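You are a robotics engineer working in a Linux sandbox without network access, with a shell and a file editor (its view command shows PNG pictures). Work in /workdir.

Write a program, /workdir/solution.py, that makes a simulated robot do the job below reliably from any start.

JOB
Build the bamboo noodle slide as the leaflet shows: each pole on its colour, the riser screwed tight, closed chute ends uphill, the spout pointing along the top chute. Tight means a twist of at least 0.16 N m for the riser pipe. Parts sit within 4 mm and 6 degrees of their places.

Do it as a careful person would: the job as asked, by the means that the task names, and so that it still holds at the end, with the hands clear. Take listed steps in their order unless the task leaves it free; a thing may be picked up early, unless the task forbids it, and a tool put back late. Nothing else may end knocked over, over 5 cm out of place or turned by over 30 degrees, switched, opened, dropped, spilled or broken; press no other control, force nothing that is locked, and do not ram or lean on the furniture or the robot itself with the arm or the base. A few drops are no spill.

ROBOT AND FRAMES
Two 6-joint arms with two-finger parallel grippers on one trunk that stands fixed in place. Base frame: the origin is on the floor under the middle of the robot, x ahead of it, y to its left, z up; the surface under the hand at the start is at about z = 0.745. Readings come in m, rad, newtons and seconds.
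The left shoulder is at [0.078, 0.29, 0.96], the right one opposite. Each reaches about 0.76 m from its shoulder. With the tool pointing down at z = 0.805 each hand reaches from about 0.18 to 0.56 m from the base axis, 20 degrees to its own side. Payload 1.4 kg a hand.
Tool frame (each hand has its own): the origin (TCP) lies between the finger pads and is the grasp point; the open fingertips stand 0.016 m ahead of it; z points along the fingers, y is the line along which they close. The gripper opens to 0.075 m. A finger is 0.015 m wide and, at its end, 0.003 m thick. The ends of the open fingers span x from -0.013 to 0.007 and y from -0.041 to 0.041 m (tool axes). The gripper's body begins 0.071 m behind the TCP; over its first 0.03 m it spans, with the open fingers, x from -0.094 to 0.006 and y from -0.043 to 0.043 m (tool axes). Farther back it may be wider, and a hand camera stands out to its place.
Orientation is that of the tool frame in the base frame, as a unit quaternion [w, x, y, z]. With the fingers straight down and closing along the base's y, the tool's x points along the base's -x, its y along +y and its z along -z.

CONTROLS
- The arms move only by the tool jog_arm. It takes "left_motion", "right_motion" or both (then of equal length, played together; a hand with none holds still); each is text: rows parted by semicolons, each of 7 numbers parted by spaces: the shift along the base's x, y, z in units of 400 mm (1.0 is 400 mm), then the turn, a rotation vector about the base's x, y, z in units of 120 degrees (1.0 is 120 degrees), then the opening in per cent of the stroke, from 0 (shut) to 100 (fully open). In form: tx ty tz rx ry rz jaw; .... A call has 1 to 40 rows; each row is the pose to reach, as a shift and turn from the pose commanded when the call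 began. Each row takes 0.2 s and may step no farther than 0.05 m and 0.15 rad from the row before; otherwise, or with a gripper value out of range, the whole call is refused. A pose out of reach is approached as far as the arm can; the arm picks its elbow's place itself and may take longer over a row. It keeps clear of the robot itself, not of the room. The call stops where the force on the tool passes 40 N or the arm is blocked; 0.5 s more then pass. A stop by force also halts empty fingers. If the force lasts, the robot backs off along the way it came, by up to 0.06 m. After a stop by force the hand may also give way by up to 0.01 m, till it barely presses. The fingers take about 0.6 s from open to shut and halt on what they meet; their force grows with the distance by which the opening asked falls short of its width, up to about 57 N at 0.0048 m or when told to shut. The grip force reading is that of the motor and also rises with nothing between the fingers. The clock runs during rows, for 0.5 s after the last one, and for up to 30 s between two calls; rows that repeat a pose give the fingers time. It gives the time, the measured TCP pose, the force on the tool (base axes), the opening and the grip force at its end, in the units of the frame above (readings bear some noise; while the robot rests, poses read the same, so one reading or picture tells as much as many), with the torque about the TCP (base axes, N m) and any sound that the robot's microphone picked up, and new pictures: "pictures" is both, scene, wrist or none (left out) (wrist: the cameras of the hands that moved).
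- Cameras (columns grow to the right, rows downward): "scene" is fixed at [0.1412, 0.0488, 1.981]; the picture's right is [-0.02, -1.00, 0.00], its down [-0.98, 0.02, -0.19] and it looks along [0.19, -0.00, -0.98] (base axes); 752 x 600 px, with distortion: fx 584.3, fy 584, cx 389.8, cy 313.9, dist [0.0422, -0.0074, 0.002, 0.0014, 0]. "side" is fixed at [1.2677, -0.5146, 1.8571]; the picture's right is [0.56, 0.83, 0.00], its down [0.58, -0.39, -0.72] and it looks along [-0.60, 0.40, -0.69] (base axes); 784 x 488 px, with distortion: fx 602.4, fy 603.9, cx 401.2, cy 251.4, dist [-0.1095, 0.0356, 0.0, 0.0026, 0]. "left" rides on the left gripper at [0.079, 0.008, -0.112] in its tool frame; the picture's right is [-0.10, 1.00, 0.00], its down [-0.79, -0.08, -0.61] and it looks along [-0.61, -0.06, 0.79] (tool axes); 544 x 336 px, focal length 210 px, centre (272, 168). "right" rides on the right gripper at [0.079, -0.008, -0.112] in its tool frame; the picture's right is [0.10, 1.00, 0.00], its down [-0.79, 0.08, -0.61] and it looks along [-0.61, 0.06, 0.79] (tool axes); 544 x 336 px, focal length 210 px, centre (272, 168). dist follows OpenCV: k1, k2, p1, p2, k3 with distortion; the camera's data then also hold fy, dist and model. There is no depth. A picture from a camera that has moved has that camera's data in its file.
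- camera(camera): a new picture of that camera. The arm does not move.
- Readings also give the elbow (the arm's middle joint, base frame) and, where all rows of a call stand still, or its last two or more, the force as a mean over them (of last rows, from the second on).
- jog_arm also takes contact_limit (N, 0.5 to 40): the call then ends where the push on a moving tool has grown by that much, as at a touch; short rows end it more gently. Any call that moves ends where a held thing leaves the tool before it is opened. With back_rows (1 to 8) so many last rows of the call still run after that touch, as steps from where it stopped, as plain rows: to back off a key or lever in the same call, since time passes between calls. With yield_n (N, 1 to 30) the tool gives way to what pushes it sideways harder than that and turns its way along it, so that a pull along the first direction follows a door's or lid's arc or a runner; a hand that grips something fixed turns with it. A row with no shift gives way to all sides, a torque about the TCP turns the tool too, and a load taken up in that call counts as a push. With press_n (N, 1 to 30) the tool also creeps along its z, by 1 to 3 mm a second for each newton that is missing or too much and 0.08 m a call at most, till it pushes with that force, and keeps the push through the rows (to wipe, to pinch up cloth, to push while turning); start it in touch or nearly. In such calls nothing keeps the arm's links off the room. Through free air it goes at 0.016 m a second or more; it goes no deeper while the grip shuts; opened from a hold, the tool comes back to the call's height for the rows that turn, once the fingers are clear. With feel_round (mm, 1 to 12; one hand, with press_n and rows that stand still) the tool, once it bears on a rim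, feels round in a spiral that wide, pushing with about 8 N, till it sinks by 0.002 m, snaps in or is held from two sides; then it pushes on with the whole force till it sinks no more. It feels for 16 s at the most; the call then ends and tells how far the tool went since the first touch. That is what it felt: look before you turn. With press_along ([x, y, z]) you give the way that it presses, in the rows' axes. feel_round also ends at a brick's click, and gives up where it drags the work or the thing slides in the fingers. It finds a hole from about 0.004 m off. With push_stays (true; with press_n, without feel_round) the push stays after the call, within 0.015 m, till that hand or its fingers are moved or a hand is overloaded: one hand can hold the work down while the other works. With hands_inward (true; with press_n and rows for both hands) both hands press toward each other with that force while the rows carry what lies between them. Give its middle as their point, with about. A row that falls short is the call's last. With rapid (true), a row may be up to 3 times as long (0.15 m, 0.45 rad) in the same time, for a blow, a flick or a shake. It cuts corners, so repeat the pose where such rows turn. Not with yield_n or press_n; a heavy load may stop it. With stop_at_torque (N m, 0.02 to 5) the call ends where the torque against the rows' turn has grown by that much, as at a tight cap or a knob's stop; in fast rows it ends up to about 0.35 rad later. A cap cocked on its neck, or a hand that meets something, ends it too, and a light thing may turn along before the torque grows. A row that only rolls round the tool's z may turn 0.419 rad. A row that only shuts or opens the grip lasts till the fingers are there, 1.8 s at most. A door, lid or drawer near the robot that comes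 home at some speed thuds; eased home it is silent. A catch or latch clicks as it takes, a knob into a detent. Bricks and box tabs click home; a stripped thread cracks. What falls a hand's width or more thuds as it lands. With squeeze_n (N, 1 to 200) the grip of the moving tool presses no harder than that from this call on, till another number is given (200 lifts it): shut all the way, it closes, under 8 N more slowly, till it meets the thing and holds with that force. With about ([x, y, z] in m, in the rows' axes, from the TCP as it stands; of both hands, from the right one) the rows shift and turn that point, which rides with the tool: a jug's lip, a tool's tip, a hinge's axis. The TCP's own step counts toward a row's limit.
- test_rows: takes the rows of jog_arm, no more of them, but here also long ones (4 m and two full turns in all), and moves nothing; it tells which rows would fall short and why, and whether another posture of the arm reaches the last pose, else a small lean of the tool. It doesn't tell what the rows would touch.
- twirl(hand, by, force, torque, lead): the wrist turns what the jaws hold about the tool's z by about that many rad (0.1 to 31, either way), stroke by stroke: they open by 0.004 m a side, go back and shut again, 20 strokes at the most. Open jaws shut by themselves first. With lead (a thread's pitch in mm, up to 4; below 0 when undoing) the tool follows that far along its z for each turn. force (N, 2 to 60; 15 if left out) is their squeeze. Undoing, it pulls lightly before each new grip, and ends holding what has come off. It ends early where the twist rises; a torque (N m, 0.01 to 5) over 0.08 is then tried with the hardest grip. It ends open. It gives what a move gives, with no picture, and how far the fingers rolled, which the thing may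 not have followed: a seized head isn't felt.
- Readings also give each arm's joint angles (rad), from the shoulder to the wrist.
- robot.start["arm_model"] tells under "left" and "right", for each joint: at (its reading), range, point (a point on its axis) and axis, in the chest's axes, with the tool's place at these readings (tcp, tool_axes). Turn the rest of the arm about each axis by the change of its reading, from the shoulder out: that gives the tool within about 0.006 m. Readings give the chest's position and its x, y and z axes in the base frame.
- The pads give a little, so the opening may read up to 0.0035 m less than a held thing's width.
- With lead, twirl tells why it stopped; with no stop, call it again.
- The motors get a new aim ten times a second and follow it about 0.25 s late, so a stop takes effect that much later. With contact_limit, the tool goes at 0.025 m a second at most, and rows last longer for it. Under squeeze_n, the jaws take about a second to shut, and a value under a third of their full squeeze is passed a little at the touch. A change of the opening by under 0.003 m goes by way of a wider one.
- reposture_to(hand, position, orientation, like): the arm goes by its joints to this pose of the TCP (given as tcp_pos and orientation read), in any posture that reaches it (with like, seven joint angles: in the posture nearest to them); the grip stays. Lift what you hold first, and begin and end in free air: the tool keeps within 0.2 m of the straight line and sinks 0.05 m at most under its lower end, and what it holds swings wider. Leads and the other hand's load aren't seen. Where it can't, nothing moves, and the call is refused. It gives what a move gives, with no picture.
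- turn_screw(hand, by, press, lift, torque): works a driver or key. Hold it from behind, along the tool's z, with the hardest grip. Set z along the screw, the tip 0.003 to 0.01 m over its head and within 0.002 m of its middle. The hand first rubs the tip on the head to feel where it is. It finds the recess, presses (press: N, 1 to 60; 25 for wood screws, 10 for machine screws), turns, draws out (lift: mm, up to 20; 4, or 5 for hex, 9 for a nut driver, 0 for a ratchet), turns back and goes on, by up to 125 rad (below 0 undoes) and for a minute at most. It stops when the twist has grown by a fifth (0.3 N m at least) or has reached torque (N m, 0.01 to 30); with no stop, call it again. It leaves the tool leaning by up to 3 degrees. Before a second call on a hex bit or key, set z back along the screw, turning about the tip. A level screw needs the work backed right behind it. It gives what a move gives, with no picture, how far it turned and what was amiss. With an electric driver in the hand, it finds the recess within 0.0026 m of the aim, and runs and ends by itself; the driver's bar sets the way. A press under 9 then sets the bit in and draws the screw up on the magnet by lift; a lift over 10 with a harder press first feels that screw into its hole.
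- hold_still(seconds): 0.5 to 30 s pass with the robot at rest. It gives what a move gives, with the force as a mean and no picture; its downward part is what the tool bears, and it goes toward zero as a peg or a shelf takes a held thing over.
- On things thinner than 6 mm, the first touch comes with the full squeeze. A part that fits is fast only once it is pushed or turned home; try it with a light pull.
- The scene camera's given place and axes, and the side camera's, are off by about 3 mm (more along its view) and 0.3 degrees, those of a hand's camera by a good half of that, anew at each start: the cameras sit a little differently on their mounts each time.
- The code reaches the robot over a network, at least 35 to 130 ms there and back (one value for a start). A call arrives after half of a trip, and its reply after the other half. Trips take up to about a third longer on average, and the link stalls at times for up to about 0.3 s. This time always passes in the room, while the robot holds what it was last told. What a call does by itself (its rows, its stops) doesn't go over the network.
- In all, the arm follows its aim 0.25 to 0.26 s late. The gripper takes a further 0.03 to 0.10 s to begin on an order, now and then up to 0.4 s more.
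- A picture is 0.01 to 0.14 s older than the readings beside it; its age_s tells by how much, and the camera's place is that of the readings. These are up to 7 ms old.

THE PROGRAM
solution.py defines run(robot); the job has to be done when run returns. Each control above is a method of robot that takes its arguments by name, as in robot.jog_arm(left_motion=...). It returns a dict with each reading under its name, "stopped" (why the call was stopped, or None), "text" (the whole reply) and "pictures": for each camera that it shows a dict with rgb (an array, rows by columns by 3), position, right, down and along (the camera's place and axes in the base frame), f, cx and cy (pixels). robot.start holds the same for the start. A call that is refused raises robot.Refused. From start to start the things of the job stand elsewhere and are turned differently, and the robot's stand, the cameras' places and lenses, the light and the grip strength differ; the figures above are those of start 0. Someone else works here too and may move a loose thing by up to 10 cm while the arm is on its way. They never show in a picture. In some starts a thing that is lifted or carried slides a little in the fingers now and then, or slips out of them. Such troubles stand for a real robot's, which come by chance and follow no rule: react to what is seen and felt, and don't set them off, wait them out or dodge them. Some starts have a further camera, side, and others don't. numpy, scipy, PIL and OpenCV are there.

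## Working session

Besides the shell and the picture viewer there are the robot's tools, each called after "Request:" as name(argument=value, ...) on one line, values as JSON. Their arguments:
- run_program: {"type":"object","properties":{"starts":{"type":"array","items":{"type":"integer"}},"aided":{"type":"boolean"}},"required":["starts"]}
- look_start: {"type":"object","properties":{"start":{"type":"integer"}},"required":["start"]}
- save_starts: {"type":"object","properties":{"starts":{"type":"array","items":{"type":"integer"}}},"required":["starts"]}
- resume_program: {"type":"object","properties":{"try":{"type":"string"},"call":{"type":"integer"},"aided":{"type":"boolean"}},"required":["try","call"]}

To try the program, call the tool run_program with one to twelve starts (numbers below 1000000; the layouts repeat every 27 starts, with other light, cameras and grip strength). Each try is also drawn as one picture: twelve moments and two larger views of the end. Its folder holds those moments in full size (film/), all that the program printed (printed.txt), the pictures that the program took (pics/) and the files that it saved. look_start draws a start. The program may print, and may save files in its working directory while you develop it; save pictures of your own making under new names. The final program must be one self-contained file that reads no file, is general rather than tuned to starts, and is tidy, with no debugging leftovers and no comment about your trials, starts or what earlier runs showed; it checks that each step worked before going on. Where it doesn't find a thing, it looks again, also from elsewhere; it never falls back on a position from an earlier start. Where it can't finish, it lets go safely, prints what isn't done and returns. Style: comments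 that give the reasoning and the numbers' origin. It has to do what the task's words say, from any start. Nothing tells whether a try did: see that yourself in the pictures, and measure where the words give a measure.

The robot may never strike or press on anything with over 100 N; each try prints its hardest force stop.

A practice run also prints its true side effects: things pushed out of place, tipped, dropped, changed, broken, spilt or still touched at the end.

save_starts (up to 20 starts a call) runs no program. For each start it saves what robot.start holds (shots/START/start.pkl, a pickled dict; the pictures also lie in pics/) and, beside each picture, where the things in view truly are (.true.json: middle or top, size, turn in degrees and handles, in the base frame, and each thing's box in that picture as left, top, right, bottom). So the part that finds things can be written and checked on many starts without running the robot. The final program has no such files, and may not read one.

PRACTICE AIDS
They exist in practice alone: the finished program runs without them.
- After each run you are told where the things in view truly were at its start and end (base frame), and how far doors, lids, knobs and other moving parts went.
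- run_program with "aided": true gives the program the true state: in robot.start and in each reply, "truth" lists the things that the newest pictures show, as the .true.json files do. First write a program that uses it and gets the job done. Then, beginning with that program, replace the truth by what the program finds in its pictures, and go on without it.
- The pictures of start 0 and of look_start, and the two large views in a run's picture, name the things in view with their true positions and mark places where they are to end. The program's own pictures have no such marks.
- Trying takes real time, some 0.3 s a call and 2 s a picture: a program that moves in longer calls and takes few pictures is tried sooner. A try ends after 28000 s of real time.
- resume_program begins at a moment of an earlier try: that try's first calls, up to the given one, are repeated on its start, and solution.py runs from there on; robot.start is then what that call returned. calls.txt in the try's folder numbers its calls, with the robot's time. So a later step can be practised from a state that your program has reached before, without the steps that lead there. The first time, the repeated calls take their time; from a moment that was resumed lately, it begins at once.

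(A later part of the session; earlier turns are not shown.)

```bash
cd /workdir; wc -l m/*.py; cat build.py; cat x/common.py; cat x/e4.py; cat x/e5.py
```

```text
   148 m/10_geometry.py
   314 m/20_shapes.py
   247 m/30_belief.py
   209 m/40_sight.py
   136 m/50_world.py
    64 m/55_sites.py
   309 m/60_plan.py
   184 m/65_find.py
   135 m/70_rig.py
   173 m/75_hands.py
    69 m/80_screw.py
   178 m/85_build.py
  2166 total
"""python3 build.py [tail.py [try call]]"""
import sys,glob,pickle,base64
src='\n\n'.join(open(f).read().rstrip('\n')+'\n' for f in sorted(glob.glob('/workdir/m/[1-9]*.py')))
if len(sys.argv)>1:
    src+='\n'+open('/workdir/rec.py').read()
    res=None
    if len(sys.argv)>2:
        f=open(glob.glob('/workdir/runs/'+sys.argv[2]+'*/trace.pkl')[0],'rb')
        while True:
            e=pickle.load(f)
            if e[0]=='look' and str(e[1])==sys.argv[3]: e=('mark',e[1],'look',e[4]);break
            if e[0]=='mark' and (str(e[1])==sys.argv[3] or e[2]==sys.argv[3]): break
        res=(e[1],base64.b64encode(e[3]).decode());print('resume at call',e[1],e[2])
    src+='\nRESUME=%r\n'%(res,)+open('/workdir/x/common.py').read()+open(sys.argv[1]).read()
open('/workdir/solution.py','w').write(src)
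compile(src,'s','exec')
import traceback
def begin(robot,cls=Builder):
    if RESUME:
        spy=spy_on(robot,RESUME[0]);names=[d['name'] for d in pickle.loads(zlib.decompress(base64.b64decode(RESUME[1])))[1][2:6] if 'grey' in d]
        st=dict(robot.start);st['pictures']={c:robot.camera(camera=c)['pictures'][c] for c in names}
        spy.start=st;rig=cls(spy);restore(rig.world,base64.b64decode(RESUME[1]))
        for c in st['pictures']: rig.world.view(c,st['pictures'][c])
        return rig
    rig=cls(spy_on(robot));rig.survey();mark(rig.world,'surveyed');return rig
STROKES=14
def run(robot):
    rig=begin(robot);w=rig.world
    try:
        del rig.steps[1:];rig.preparing=0
        rig.build()
    except Exception: note(traceback.format_exc())
    finally: done()
def run(robot):
    rig=begin(robot);w=rig.world;site=rig.steps[0][0][0];riser=w.riser
    try:
        arm,grip,yaws=widest_sweep(w,site.pose())
        def tool(y): return site.pose()@turn(2,y)@grip.T
        def swing(t,**o): return rig.jog(arm,paced(arm,arm.solve(tool(t))[0],.05),**o)
        swing(yaws[:7]);Y=yaws[6:23]
        for sq in (0,0,10,20,30,40,200,0,200,15):
            rig.settle(arm,tool(Y[0]),.0015)
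            if sq: rig.jaws(arm,0,squeeze_n=sq)
            o=['%.2f'%arm.moment[2]];F=[]
            for k in range(0,16,2):
                swing(Y[k:k+3]);o.append('%.2f'%arm.moment[2]);F.append('%.0f'%norm(arm.force))
            d=arm.as_read(arm.aimed),arm.as_read(arm.q)
            say(sq,rig.reply['left_grip_force'],'%.4f'%arm.width,'Mz',*o,'F',*F,'lag',rotvec(d[0]@inv(d[1])).round(3))
            rig.jaws(arm,.05);swing(Y[::-1])
            riser.loosen(spread(0.0003, 0.0003, 0.001, 0.005, 0.005, 0));w.board.loosen(w.board.wobble())
            rig.look('left','right');say('   ',site.miss(riser)[:3,3]*1e3,w.board.T[:2,3],heading(w.board.T))
    except Exception: note(traceback.format_exc())
    finally: done()
```

```bash
cd /workdir; cat m/10_geometry.py m/20_shapes.py
```

```text
"""Builds the bamboo noodle slide with two soft arms.

The arms truly lie some millimetres and degrees from where they are read, so nothing is done by
dead reckoning. One Kalman filter holds the arms' errors, the cameras' mounts and the pose of every
part; each picture corrects it by matching the outlines of the parts' models to the picture's edges.
A planner picks hand, grip and way for each part, and every step is checked by sight or by feel.

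Lengths are in metres and angles in radians. A pose is a 4 x 4 matrix; most functions also take
stacks of them.
"""
import copy
import math
from collections import namedtuple
from contextlib import contextmanager

import cv2
import numpy as np
from scipy.ndimage import minimum_filter1d
from scipy.spatial.transform import Rotation

PI = math.pi
DEG = PI / 180
UP = np.array([0.0, 0.0, 1.0])
TABLE_Z = 0.745
STROKE = 0.075


# ---------------------------------------------------------------------------------------- geometry

def norm(v):
    return np.linalg.norm(v, axis=-1)


def unit(v):
    return v / np.maximum(norm(v)[..., None], 1e-12)


def turn(axis, angle):
    """Pose that turns about the x (0), y (1) or z (2) axis."""
    angle = np.asarray(angle, float)
    T = np.zeros(angle.shape + (4, 4))
    i, j = (axis + 1) % 3, (axis + 2) % 3
    T[..., axis, axis] = T[..., 3, 3] = 1
    T[..., i, i] = T[..., j, j] = np.cos(angle)
    T[..., j, i] = np.sin(angle)
    T[..., i, j] = -T[..., j, i]
    return T


def shift(x=0.0, y=0.0, z=0.0):
    p = np.stack(np.broadcast_arrays(x, y, z), -1)
    T = np.tile(np.eye(4), p.shape[:-1] + (1, 1))
    T[..., :3, 3] = p
    return T


def pose(R, p):
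    T = np.eye(4)
    T[:3, :3], T[:3, 3] = R, p
    return T


def inv(T):
    out = np.array(T)
    out[..., :3, :3] = np.swapaxes(T[..., :3, :3], -1, -2)
    out[..., :3, 3:] = -out[..., :3, :3] @ T[..., :3, 3:]
    return out


def apply(T, points):
    points = np.asarray(points, float)
    if points.ndim == 1:
        return T[..., :3, :3] @ points + T[..., :3, 3]
    return points @ np.swapaxes(T[..., :3, :3], -1, -2) + T[..., None, :3, 3]


def rotvec(T):
    return Rotation.from_matrix(T[..., :3, :3]).as_rotvec()


def twist(x):
    """Pose reached by a screw motion: a shift and a rotation vector, to second order in the shift."""
    v, w = x[..., :3], x[..., 3:]
    T = shift(*np.moveaxis(v + np.cross(w, v) / 2, -1, 0))
    T[..., :3, :3] = Rotation.from_rotvec(w).as_matrix()
    return T


def untwist(T):
    return np.r_[T[:3, 3], rotvec(T)]


def adjoint(T):
    """Carries a small twist from the frame T into the frame that T is given in."""
    A = np.zeros((6, 6))
    A[:3, :3] = A[3:, 3:] = T[:3, :3]
    A[:3, 3:] = np.cross(T[:3, 3], T[:3, :3].T).T
    return A


def between(A, B, share):
    """The pose that lies this share of the straight way from A to B."""
    w = rotvec(B @ inv(A))
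    R = Rotation.from_rotvec(w * share).as_matrix() @ A[:3, :3]
    return pose(R, A[:3, 3] + share * (B[:3, 3] - A[:3, 3]))


def angle_between(a, b):
    return np.arccos(np.clip((unit(a) * unit(b)).sum(-1), -1, 1))


def wrap(angle, period=2 * PI):
    return (angle + period / 2) % period - period / 2


def heading(T):
    return np.arctan2(T[..., 1, 0], T[..., 0, 0])


def stand_up(T, axis=UP, about=(0, 0, 0)):
    """T, tipped about one of its points by the least angle that lays its z along the axis."""
    w = unit(np.cross(T[:3, 2], axis)) * angle_between(T[:3, 2], axis)
    at = shift(*apply(T, about))
    return at @ twist(np.r_[0, 0, 0, w]) @ inv(at) @ T


def along(a, b):
    """A frame in the middle between a and b, with its z toward b."""
    a, b = np.asarray(a, float), np.asarray(b, float)
    z = unit(b - a)
    x = unit(np.cross(z, np.eye(3)[np.abs(z).argmin()]))
    return pose(np.c_[x, np.cross(z, x), z], (a + b) / 2)


def grid(*ranges):
    """All combinations of the values, as one flat array for each range."""
    return [g.ravel() for g in np.meshgrid(*ranges, indexing="ij")]


def spread(*sigmas):
    return np.diag(np.square(np.hstack(sigmas)))


def aim(yaw, tilt, roll=0.0):
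    """Tool that points down, then is tilted by this much toward the heading yaw."""
    return turn(2, yaw) @ turn(1, PI - np.asarray(tilt)) @ turn(2, roll)


# ------------------------------------------------------------------------------------------ models

# Colour of each material relative to the grey bench top, which cancels a camera's colour cast:
# log(red / green), log(green / blue), their tolerances, and the range of log(green) from shade to
# full light. None stands for a surface of unknown colour.
COLOURS = {
    "any": None,
    "robot": None,
    "bench": (0.01, 0.01, 0.05, 0.06, -0.80, 0.30),
    "board": (0.335, 0.355, 0.07, 0.09, -0.65, 0.25),
    "wood": (0.11, 0.25, 0.05, 0.08, -0.55, 0.70),
    "red": (1.05, 0.09, 0.25, 0.18, -1.45, -0.50),
    "white": (-0.03, -0.03, 0.06, 0.08, 0.05, 0.90),
    "blue": (-0.45, -0.61, 0.18, 0.18, -0.95, -0.10),
    "black": (-0.01, 0.00, 0.09, 0.12, -1.65, -0.50),
    "yellow": (0.13, 1.08, 0.08, 0.30, -0.20, 0.70),
    "brass": (0.21, 0.60, 0.10, 0.22, -0.85, 0.55),
    "green": (-0.17, 0.57, 0.07, 0.16, -1.00, 0.40),
    "cane": (0.03, 0.27, 0.04, 0.08, -0.25, 0.75),
    "pith": (0.02, 0.23, 0.04, 0.08, 0.10, 0.85),
    "rack": (0.15, 0.30, 0.05, 0.08, -0.70, 0.25),
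    "hoop": (0.50, 0.50, 0.25, 0.25, -1.30, 0.00),
    "wicker": (0.15, 0.42, 0.05, 0.10, -0.75, 0.50),
    "paper": (0.00, 0.01, 0.04, 0.06, 0.00, 1.00),
}
MATERIAL = {name: i for i, name in enumerate(COLOURS)}
ANY, ROBOT, BENCH = MATERIAL["any"], MATERIAL["robot"], MATERIAL["bench"]


def loft(rings, paints, ends, cap=None):
    """Closed mesh through rings of equally many points: (points, triangles, materials).

    A paint is the material of one band, or a list with one for each of its panels."""
    rings = np.asarray(rings, float)
    k, n = rings.shape[:2]
    faces, names = [], []
    for i in range(k - 1):
        for j in range(n):
            a, b = i * n + j, i * n + (j + 1) % n
            faces += [(a, b, b + n), (a, b + n, a + n)]
            names += [paints[i] if isinstance(paints[i], str) else paints[i][j]] * 2
    for t in cap or [(0, j, j + 1) for j in range(1, n - 1)]:
        faces += [t[::-1], tuple((k - 1) * n + v for v in t)]
        names += ends
    return rings.reshape(-1, 3), np.array(faces), np.array([MATERIAL[m] for m in names])


def lathe(profile, paints, ends, n=20):
    a = np.arange(n) * 2 * PI / n
    return loft([np.c_[r * np.cos(a), r * np.sin(a), np.full(n, z)] for r, z in profile], paints, ends)


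def rod(r, z0, z1, paint, n=16):
    return lathe([(r, z0), (r, z1)], [paint], [paint] * 2, n)


def dowel(r, z0, z1, chamfer, paint):
    return lathe([(r, z0), (r, z1 - chamfer), (r - chamfer, z1)], [paint] * 2, [paint] * 2, 16)


def box(lo, hi, paint):
    ring = [(lo[0], lo[1]), (hi[0], lo[1]), (hi[0], hi[1]), (lo[0], hi[1])]
    return loft([[(x, y, z) for x, y in ring] for z in (lo[2], hi[2])], [paint], [paint] * 2)


def trough(under, over, x0, x1, outside, inside, rim):
    """Prism along x between a lower and an upper line of (y, z) points."""
    n = len(under)
    ring = list(under) + list(over)[::-1]
    cap = [t for j in range(n - 1) for t in ((j, j + 1, 2 * n - 2 - j), (j, 2 * n - 2 - j, 2 * n - 1 - j))]
    panels = [outside] * (n - 1) + [rim] + [inside] * (n - 1) + [rim]
    return loft([[(x, y, z) for y, z in ring] for x in (x0, x1)], [panels], [rim] * 2, cap)


def moved(T, piece):
    return (apply(T, piece[0]),) + piece[1:]


class Shape:
    """A mesh with its edges, for predicting how a thing looks."""

    def __init__(self, *pieces):
        first = np.cumsum([0] + [len(p[0]) for p in pieces])
        self.points = np.vstack([p[0] for p in pieces])
        self.faces = np.vstack([p[1] + k for p, k in zip(pieces, first)])
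        self.paint = np.concatenate([p[2] for p in pieces])
        t = self.points[self.faces]
        doubled = np.cross(t[:, 1] - t[:, 0], t[:, 2] - t[:, 0])
        self.normals, self.areas = unit(doubled), norm(doubled) / 2
        self.levels = (self.normals * t[:, 0]).sum(1)
        edges = np.sort(np.vstack([self.faces[:, k] for k in ([0, 1], [1, 2], [2, 0])]), 1)
        order = np.lexsort(edges.T)
        edges, sides = edges[order][::2], np.tile(np.arange(len(t)), 3)[order].reshape(-1, 2)
        flat = (self.normals[sides[:, 0]] * self.normals[sides[:, 1]]).sum(1)
        repainted = self.paint[sides[:, 0]] != self.paint[sides[:, 1]]
        keep = (flat < 0.9999) | repainted
        self.edges, self.sides, self.sharp = edges[keep], sides[keep], ((flat < 0.8) | repainted)[keep]
        self.middle = (self.points.min(0) + self.points.max(0)) / 2
        self.radius = norm(self.points - self.middle).max()

    def scatter(self, n):
        """Evenly strewn surface points with their normals and materials, and the area of each."""
        total = np.cumsum(self.areas)
        k = np.searchsorted(total, (np.arange(n) + 0.5) / n * total[-1])
        weights = np.random.default_rng(0).dirichlet(np.ones(3), n)
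        points = np.einsum("nk,nkc->nc", weights, self.points[self.faces[k]])
        return points, self.normals[k], self.paint[k], total[-1] / n


# What must not be hit is described more coarsely: a solid is a box around the frame T, with its
# upright edges rounded by "corner" and all of it padded. What moves is a set of balls (x, y, z, r).
Solid = namedtuple("Solid", "T half corner pad")


def block(lo, hi, T=np.eye(4)):
    lo, hi = np.array(lo, float), np.array(hi, float)
    return Solid(T @ shift(*(lo + hi) / 2), (hi - lo) / 2, 0.0, 0.0)


def drum(r, z0, z1, x=0.0, y=0.0):
    return Solid(shift(x, y, (z0 + z1) / 2), np.array([r, r, (z1 - z0) / 2]), r, 0.0)


def beads(a, b, r):
    n = int(math.dist(a, b) / r) + 2
    return np.c_[np.linspace(a, b, n), np.full(n, r)]


def wreath(radius, z, r, n=16):
    a = np.arange(n) * 2 * PI / n
    return np.c_[radius * np.cos(a), radius * np.sin(a), np.full(n, z), np.full(n, r)]


# Places on the board, from the middle of its top, with x away from the robot and y to the left.
# These and the parts' sizes below are the kit's own dimensions.
PEGS = {"red": (-0.078, -0.1385), "white": (-0.0054, -0.155), "blue": (0.0842, -0.155),
        "black": (0.088, -0.0706), "yellow": (0.088, 0.0983)}
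STUD, TUB_SEAT, POST = (0.088, 0.1842), (-0.052, 0.108), (-0.078, 0.0007)
BOARD_THICK, PEG_HIGH, FLANGE_HIGH, STUD_HIGH, POST_HIGH = 0.017, 0.026, 0.004, 0.016, 0.057
POLE_LONG = {"red": 0.073, "white": 0.119, "blue": 0.13, "black": 0.1757, "yellow": 0.196}
PIN_HIGH, RISER_LONG, NIPPLE_HIGH = 0.013, 0.261, 0.014
CHUTE_LONG = {"short": 0.19, "medium": 0.27, "long": 0.30}
CHUTE_DEEP, SADDLE_HIGH, TUB_HIGH, STRAINER_HIGH, RIM_THICK = 0.024, 0.0178, 0.048, 0.025, 0.008
RACK_THICK, FEET = 0.0195, 0.002
RACK_SLOTS = {"blue": (-0.03, 0.06), "red": (-0.03, 0.0), "white": (-0.03, -0.06),
              "yellow": (0.03, 0.06), "riser": (0.03, 0.0), "black": (0.03, -0.06)}


class Kind:
    """All that is known of a sort of thing before it is seen. Its frame is at its foot, z up."""

    def __init__(self, pieces, solids, balls=None, period=2 * PI, grips=(), falls=(), upright=np.eye(4), skews=(0,)):
        self.pieces, self.shape, self.solids, self.balls = pieces, Shape(*pieces), solids, balls
        self.period = period          # it looks the same after this turn about z; 0 if it is round
        self.copies = turn(2, np.arange(0, 2 * PI - 0.01, period or 15 * DEG))
        self.grips = list(grips)
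        self.skews = np.array(skews)  # turns about z that the closing jaws take out of it
        self.rests = [upright] + [shift(z=-apply(T, self.shape.points)[:, 2].min()) @ T for T in falls]

    def like(self, T, other):
        """The pose T; that of a round thing is turned about its axis to match the other pose."""
        return T if self.period else T @ turn(2, -heading(inv(other) @ T))


# A way to hold a thing: the tool's pose in the thing's frame, the width between the pads, the
# opening to come in with, and how much worse it is than the best way.
Grip = namedtuple("Grip", "T width opening cost")


def degrees(first, last, step=15):
    return np.arange(first, last + 1, step) * DEG


def pinch(point, yaw, tilt, beyond, width, opening, cost):
    """The grip whose fingertips, 16 mm ahead of the TCP, reach this far beyond the point."""
    return Grip(shift(*point) @ aim(yaw, tilt) @ shift(0.002, 0, beyond - 0.016), width, opening, cost)


def pipe_grips(top, width):
    """Across the pipe, at some depth under its top; the hand can only come from above near the top."""
    depths = np.arange(0.012, top - 0.035, 0.025)
    return [pinch((0, 0, top - d), 0, t, 0.013, width, 0.05, abs(t - 0.7) * 0.3 + 2 * d)
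            for d in depths for t in degrees(-15, 135) if d < 0.02 or t > 0.7]


def fork_piece():
    half = [(0.0115, SADDLE_HIGH), (0.0232, 0.0274), (0.0289, 0.04), (0.034, 0.04)]
    over = [(-y, z) for y, z in half[::-1]] + half
    return trough([(y, 0) for y, _ in over], over, -0.011, 0.011, "wood", "wood", "wood")


def fork_kind():
    balls = np.vstack([beads((0, -0.024, 0.01), (0, 0.024, 0.01), 0.013),
                       [(0, 0.027, 0.03, 0.013), (0, -0.027, 0.03, 0.013)]])
    # Best are the flat faces under the saddle. A fork that is hard to reach is pinched by its near
    # horn, or across its ends, which fit the jaws with only 3.5 mm to spare on each side.
    tilts = sorted({*degrees(-165, 180), *degrees(-52.5, 52.5)})
    grips = [pinch((0, 0, 0.0095 + 0.007 * abs(math.sin(t))), PI / 2, t, 0.006, 0.022, 0.04, 0.3 * abs(t)) for t in tilts]
    grips += [pinch((0, -0.026 * np.sign(t), 0.024), PI / 2, t, 0.005, 0.022, 0.04, 1 + 0.3 * abs(t)) for t in tilts if t]
    grips += [pinch((0, 0, z), 0, t, 0.005, 0.068, STROKE, 1 + 30 * z + 0.3 * abs(t)) for t in tilts for z in (0.018, 0.031)]
    return Kind([fork_piece()], [block((-0.011, -0.034, 0), (0.011, 0.034, 0.04))], balls, PI, grips,
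                [turn(1, PI / 2), turn(0, PI), turn(0, PI / 2)], skews=degrees(-30, 30))


def board_kind():
    plate = (-0.125, -0.21, -BOARD_THICK), (0.125, 0.21, 0)
    post = (-0.02, -0.011, 0), (0.02, 0.011, POST_HIGH)
    pieces = [box(*plate, "board"), moved(shift(*POST), box(*post, "wood")),
              moved(shift(*POST, POST_HIGH) @ turn(2, PI / 2), fork_piece()),
              moved(shift(*STUD), rod(0.018, 0, FLANGE_HIGH, "brass", 20)),
              moved(shift(*STUD), dowel(0.0075, FLANGE_HIGH, STUD_HIGH, 0.0006, "brass"))]
    solids = [block(*plate), drum(0.009, 0, STUD_HIGH, *STUD),
              block((-0.034, -0.011, 0), (0.034, 0.011, POST_HIGH + 0.04), shift(*POST))]
    for colour, at in PEGS.items():
        pieces += [moved(shift(*at), rod(0.021, 0, 0.0003, colour, 24)),
                   moved(shift(*at), dowel(0.0085, 0.0003, PEG_HIGH, 0.0014, "wood"))]
        solids.append(drum(0.009, 0, PEG_HIGH, *at))
    solids.append(block((0.125, 0.176, -0.017), (0.141, 0.192, 0)))      # the hose fitting
    for k in range(4):
        cleat, T = ((0.0685, -0.01, 0), (0.0739, 0.01, 0.0082)), shift(*TUB_SEAT) @ turn(2, (k + 0.5) * PI / 2)
        pieces.append(moved(T, box(*cleat, "wood")))
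        solids.append(block(*cleat, T))
    return Kind(pieces, solids, upright=shift(z=BOARD_THICK + FEET))


def pole_kind(colour):
    top, r, band = POLE_LONG[colour], 0.0146, 0.0153
    low, high = top - 0.024, top - 0.007
    profile = [(r, 0), (r, low), (band, low + 0.0001), (band, high - 0.0001), (r, high), (r, top)]
    pieces = [lathe(profile, ["green", colour, colour, colour, "green"], ["green", "pith"]),
              dowel(0.005, top, top + PIN_HIGH, 0.001, "wood")]
    solids = [drum(0.015, 0, top), drum(0.005, top, top + PIN_HIGH)]
    return Kind(pieces, solids, beads((0, 0, 0.012), (0, 0, top), 0.016), 0, pipe_grips(top, 0.03),
                [turn(1, PI / 2)])


def riser_kind():
    r, top = 0.0155, RISER_LONG
    pieces = [lathe([(0.0162, 0), (0.0162, 0.0237), (r, 0.024), (r, top)], ["brass", "brass", "green"], ["brass", "green"]),
              dowel(0.007, top, top + NIPPLE_HIGH, 0.001, "brass")]
    solids = [drum(r, 0, top), drum(0.008, top, top + NIPPLE_HIGH)]
    return Kind(pieces, solids, beads((0, 0, 0.012), (0, 0, top), 0.017), 0, pipe_grips(top, 0.031),
                [turn(1, PI / 2)])


def wall_grips(radius, z, width, slope):
    """One finger inside the wall and one outside, along its slope; its curve makes a tilt costly."""
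    grips = [(side, pinch((0, 0, 0), 0, t, 0.008, width, width + 0.024, t * t)) for side in (1, -1) for t in degrees(-30, 45)]
    return [grip._replace(T=shift(0, side * radius, z) @ turn(0, -side * slope) @ grip.T) for side, grip in grips]


def tub_kind():
    heights = [0, 0.011, 0.015, 0.0335, 0.0375, TUB_HIGH]
    profile = [(0.0646 + 0.035 * z, z) for z in heights] + [(0.0608, TUB_HIGH), (0.0608, 0.006)]
    paints = ["wood", "hoop", "wood", "hoop", "wood", "wood", "wood"]
    return Kind([lathe(profile, paints, ["wood", "wood"], 32)], [drum(0.066, 0, TUB_HIGH)],
                np.vstack([wreath(0.05, 0.014, 0.018), wreath(0.05, 0.034, 0.018)]), 0,
                wall_grips(0.063, TUB_HIGH - 0.012, 0.006, 0), [turn(0, PI)])


def strainer_kind():
    top, under = STRAINER_HIGH, STRAINER_HIGH - RIM_THICK
    profile = [(0.049, 0), (0.0568, under), (0.0674, under), (0.0674, top), (0.056, top), (0.0475, 0.0045)]
    return Kind([lathe(profile, ["wicker"] * 5, ["wicker"] * 2, 32)], [drum(0.068, 0, top)],
                wreath(0.055, 0.012, 0.014, 20), 0, wall_grips(0.0617, top, 0.0114, 12 * DEG), [turn(0, PI)])


def spout_kind():
    root, tip = (0.012, 0, 0.0233), (0.068, 0, 0.0164)
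    half = math.dist(root, tip) / 2
    pieces = [lathe([(0.016, 0), (0.016, 0.034), (0.0148, 0.034)], ["green"] * 2, ["green", "pith"]),
              moved(along(root, tip), rod(0.006, -half, half, "green", 12))]
    solids = [drum(0.016, 0, 0.034), block((0, -0.006, 0.014), (0.069, 0.006, 0.028))]
    balls = np.vstack([(0, 0, 0.017, 0.021), beads((0.02, 0, 0.021), (0.064, 0, 0.021), 0.008)])
    grips = [pinch((0, 0, 0.019), a + b, t, 0.011, 0.032, 0.05, 0.5 * abs(a) + 0.2 * abs(t))
             for a in degrees(-30, 30) for b in (0, PI) for t in degrees(-165, 180)]
    return Kind(pieces, solids, balls, grips=grips, falls=[turn(0, PI / 2), turn(0, -PI / 2), turn(0, PI)])


def chute_kind(size):
    """Half a cane along x, closed at its end toward -x."""
    end, a = CHUTE_LONG[size] / 2, np.linspace(-PI / 2, PI / 2, 9)
    under = list(zip(0.0262 * np.sin(a), CHUTE_DEEP - 0.026 * np.cos(a)))
    over = list(zip(0.0208 * np.sin(a), CHUTE_DEEP - 0.0208 * np.cos(a)))
    wall = [(y, min(z, 0.0229)) for y, z in over]
    pieces = [trough(under, over, -end, end, "green", "cane", "cane"),
              trough(wall, [(y, 0.023) for y, _ in over], -end + 0.0001, -end + 0.007, "wicker", "wicker", "wicker")]
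    balls = np.vstack([beads((0.01 - end, y, 0.013), (end - 0.01, y, 0.013), 0.015) for y in (-0.012, 0.012)])
    # Across the rims, where it is widest; away from the middle its weight twists it in the fingers.
    grips = [pinch((x, 0, 0.019), a, t, 0.011, 0.052, 0.068, 0.2 * abs(t) + 300 * x * x)
             for x in np.arange(-0.075, 0.076, 0.015) for a in (0, PI) for t in degrees(-165, 180)]
    # High up and far out the hand has to lean across it. It then pinches the near wall, where that
    # slopes by 20 degrees.
    for side in (1, -1):
        wall_frame = shift(z=CHUTE_DEEP) @ turn(0, side * 20 * DEG) @ shift(y=-side * 0.023)
        level = [pinch((x, 0, 0), a, t, 0.008, 0.0065, 0.023, 0.6 + 0.3 * abs(t) + 300 * x * x)
                 for x in np.arange(-0.045, 0.046, 0.015) for a in (0, PI) for t in degrees(-45, 45)]
        grips += [grip._replace(T=wall_frame @ grip.T) for grip in level]
    return Kind(pieces, [block((-end, -0.026, 0), (end, 0.026, CHUTE_DEEP))], balls, grips=grips, falls=[turn(0, PI)])


def rack_kind():
    plate = (-0.054, -0.084, FEET), (0.054, 0.084, RACK_THICK)
    pegs = [drum(0.008, 0, RACK_THICK + PEG_HIGH, *at) for at in RACK_SLOTS.values()]
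    return Kind([box(*plate, "rack")], [block(*plate)] + pegs)


def leaflet_kind():
    """An A3 sheet that leans back by 30 degrees on a prop."""
    sheet, lean = ((0, -0.21, 0), (0.002, 0.21, 0.297)), turn(1, 30 * DEG)
    return Kind([moved(lean, box(*sheet, "paper"))],
                [block((-0.004, -0.215, 0), (0.1, 0.215, 0.3), lean), block((0, -0.215, 0), (0.2, 0.215, 0.05))])
```

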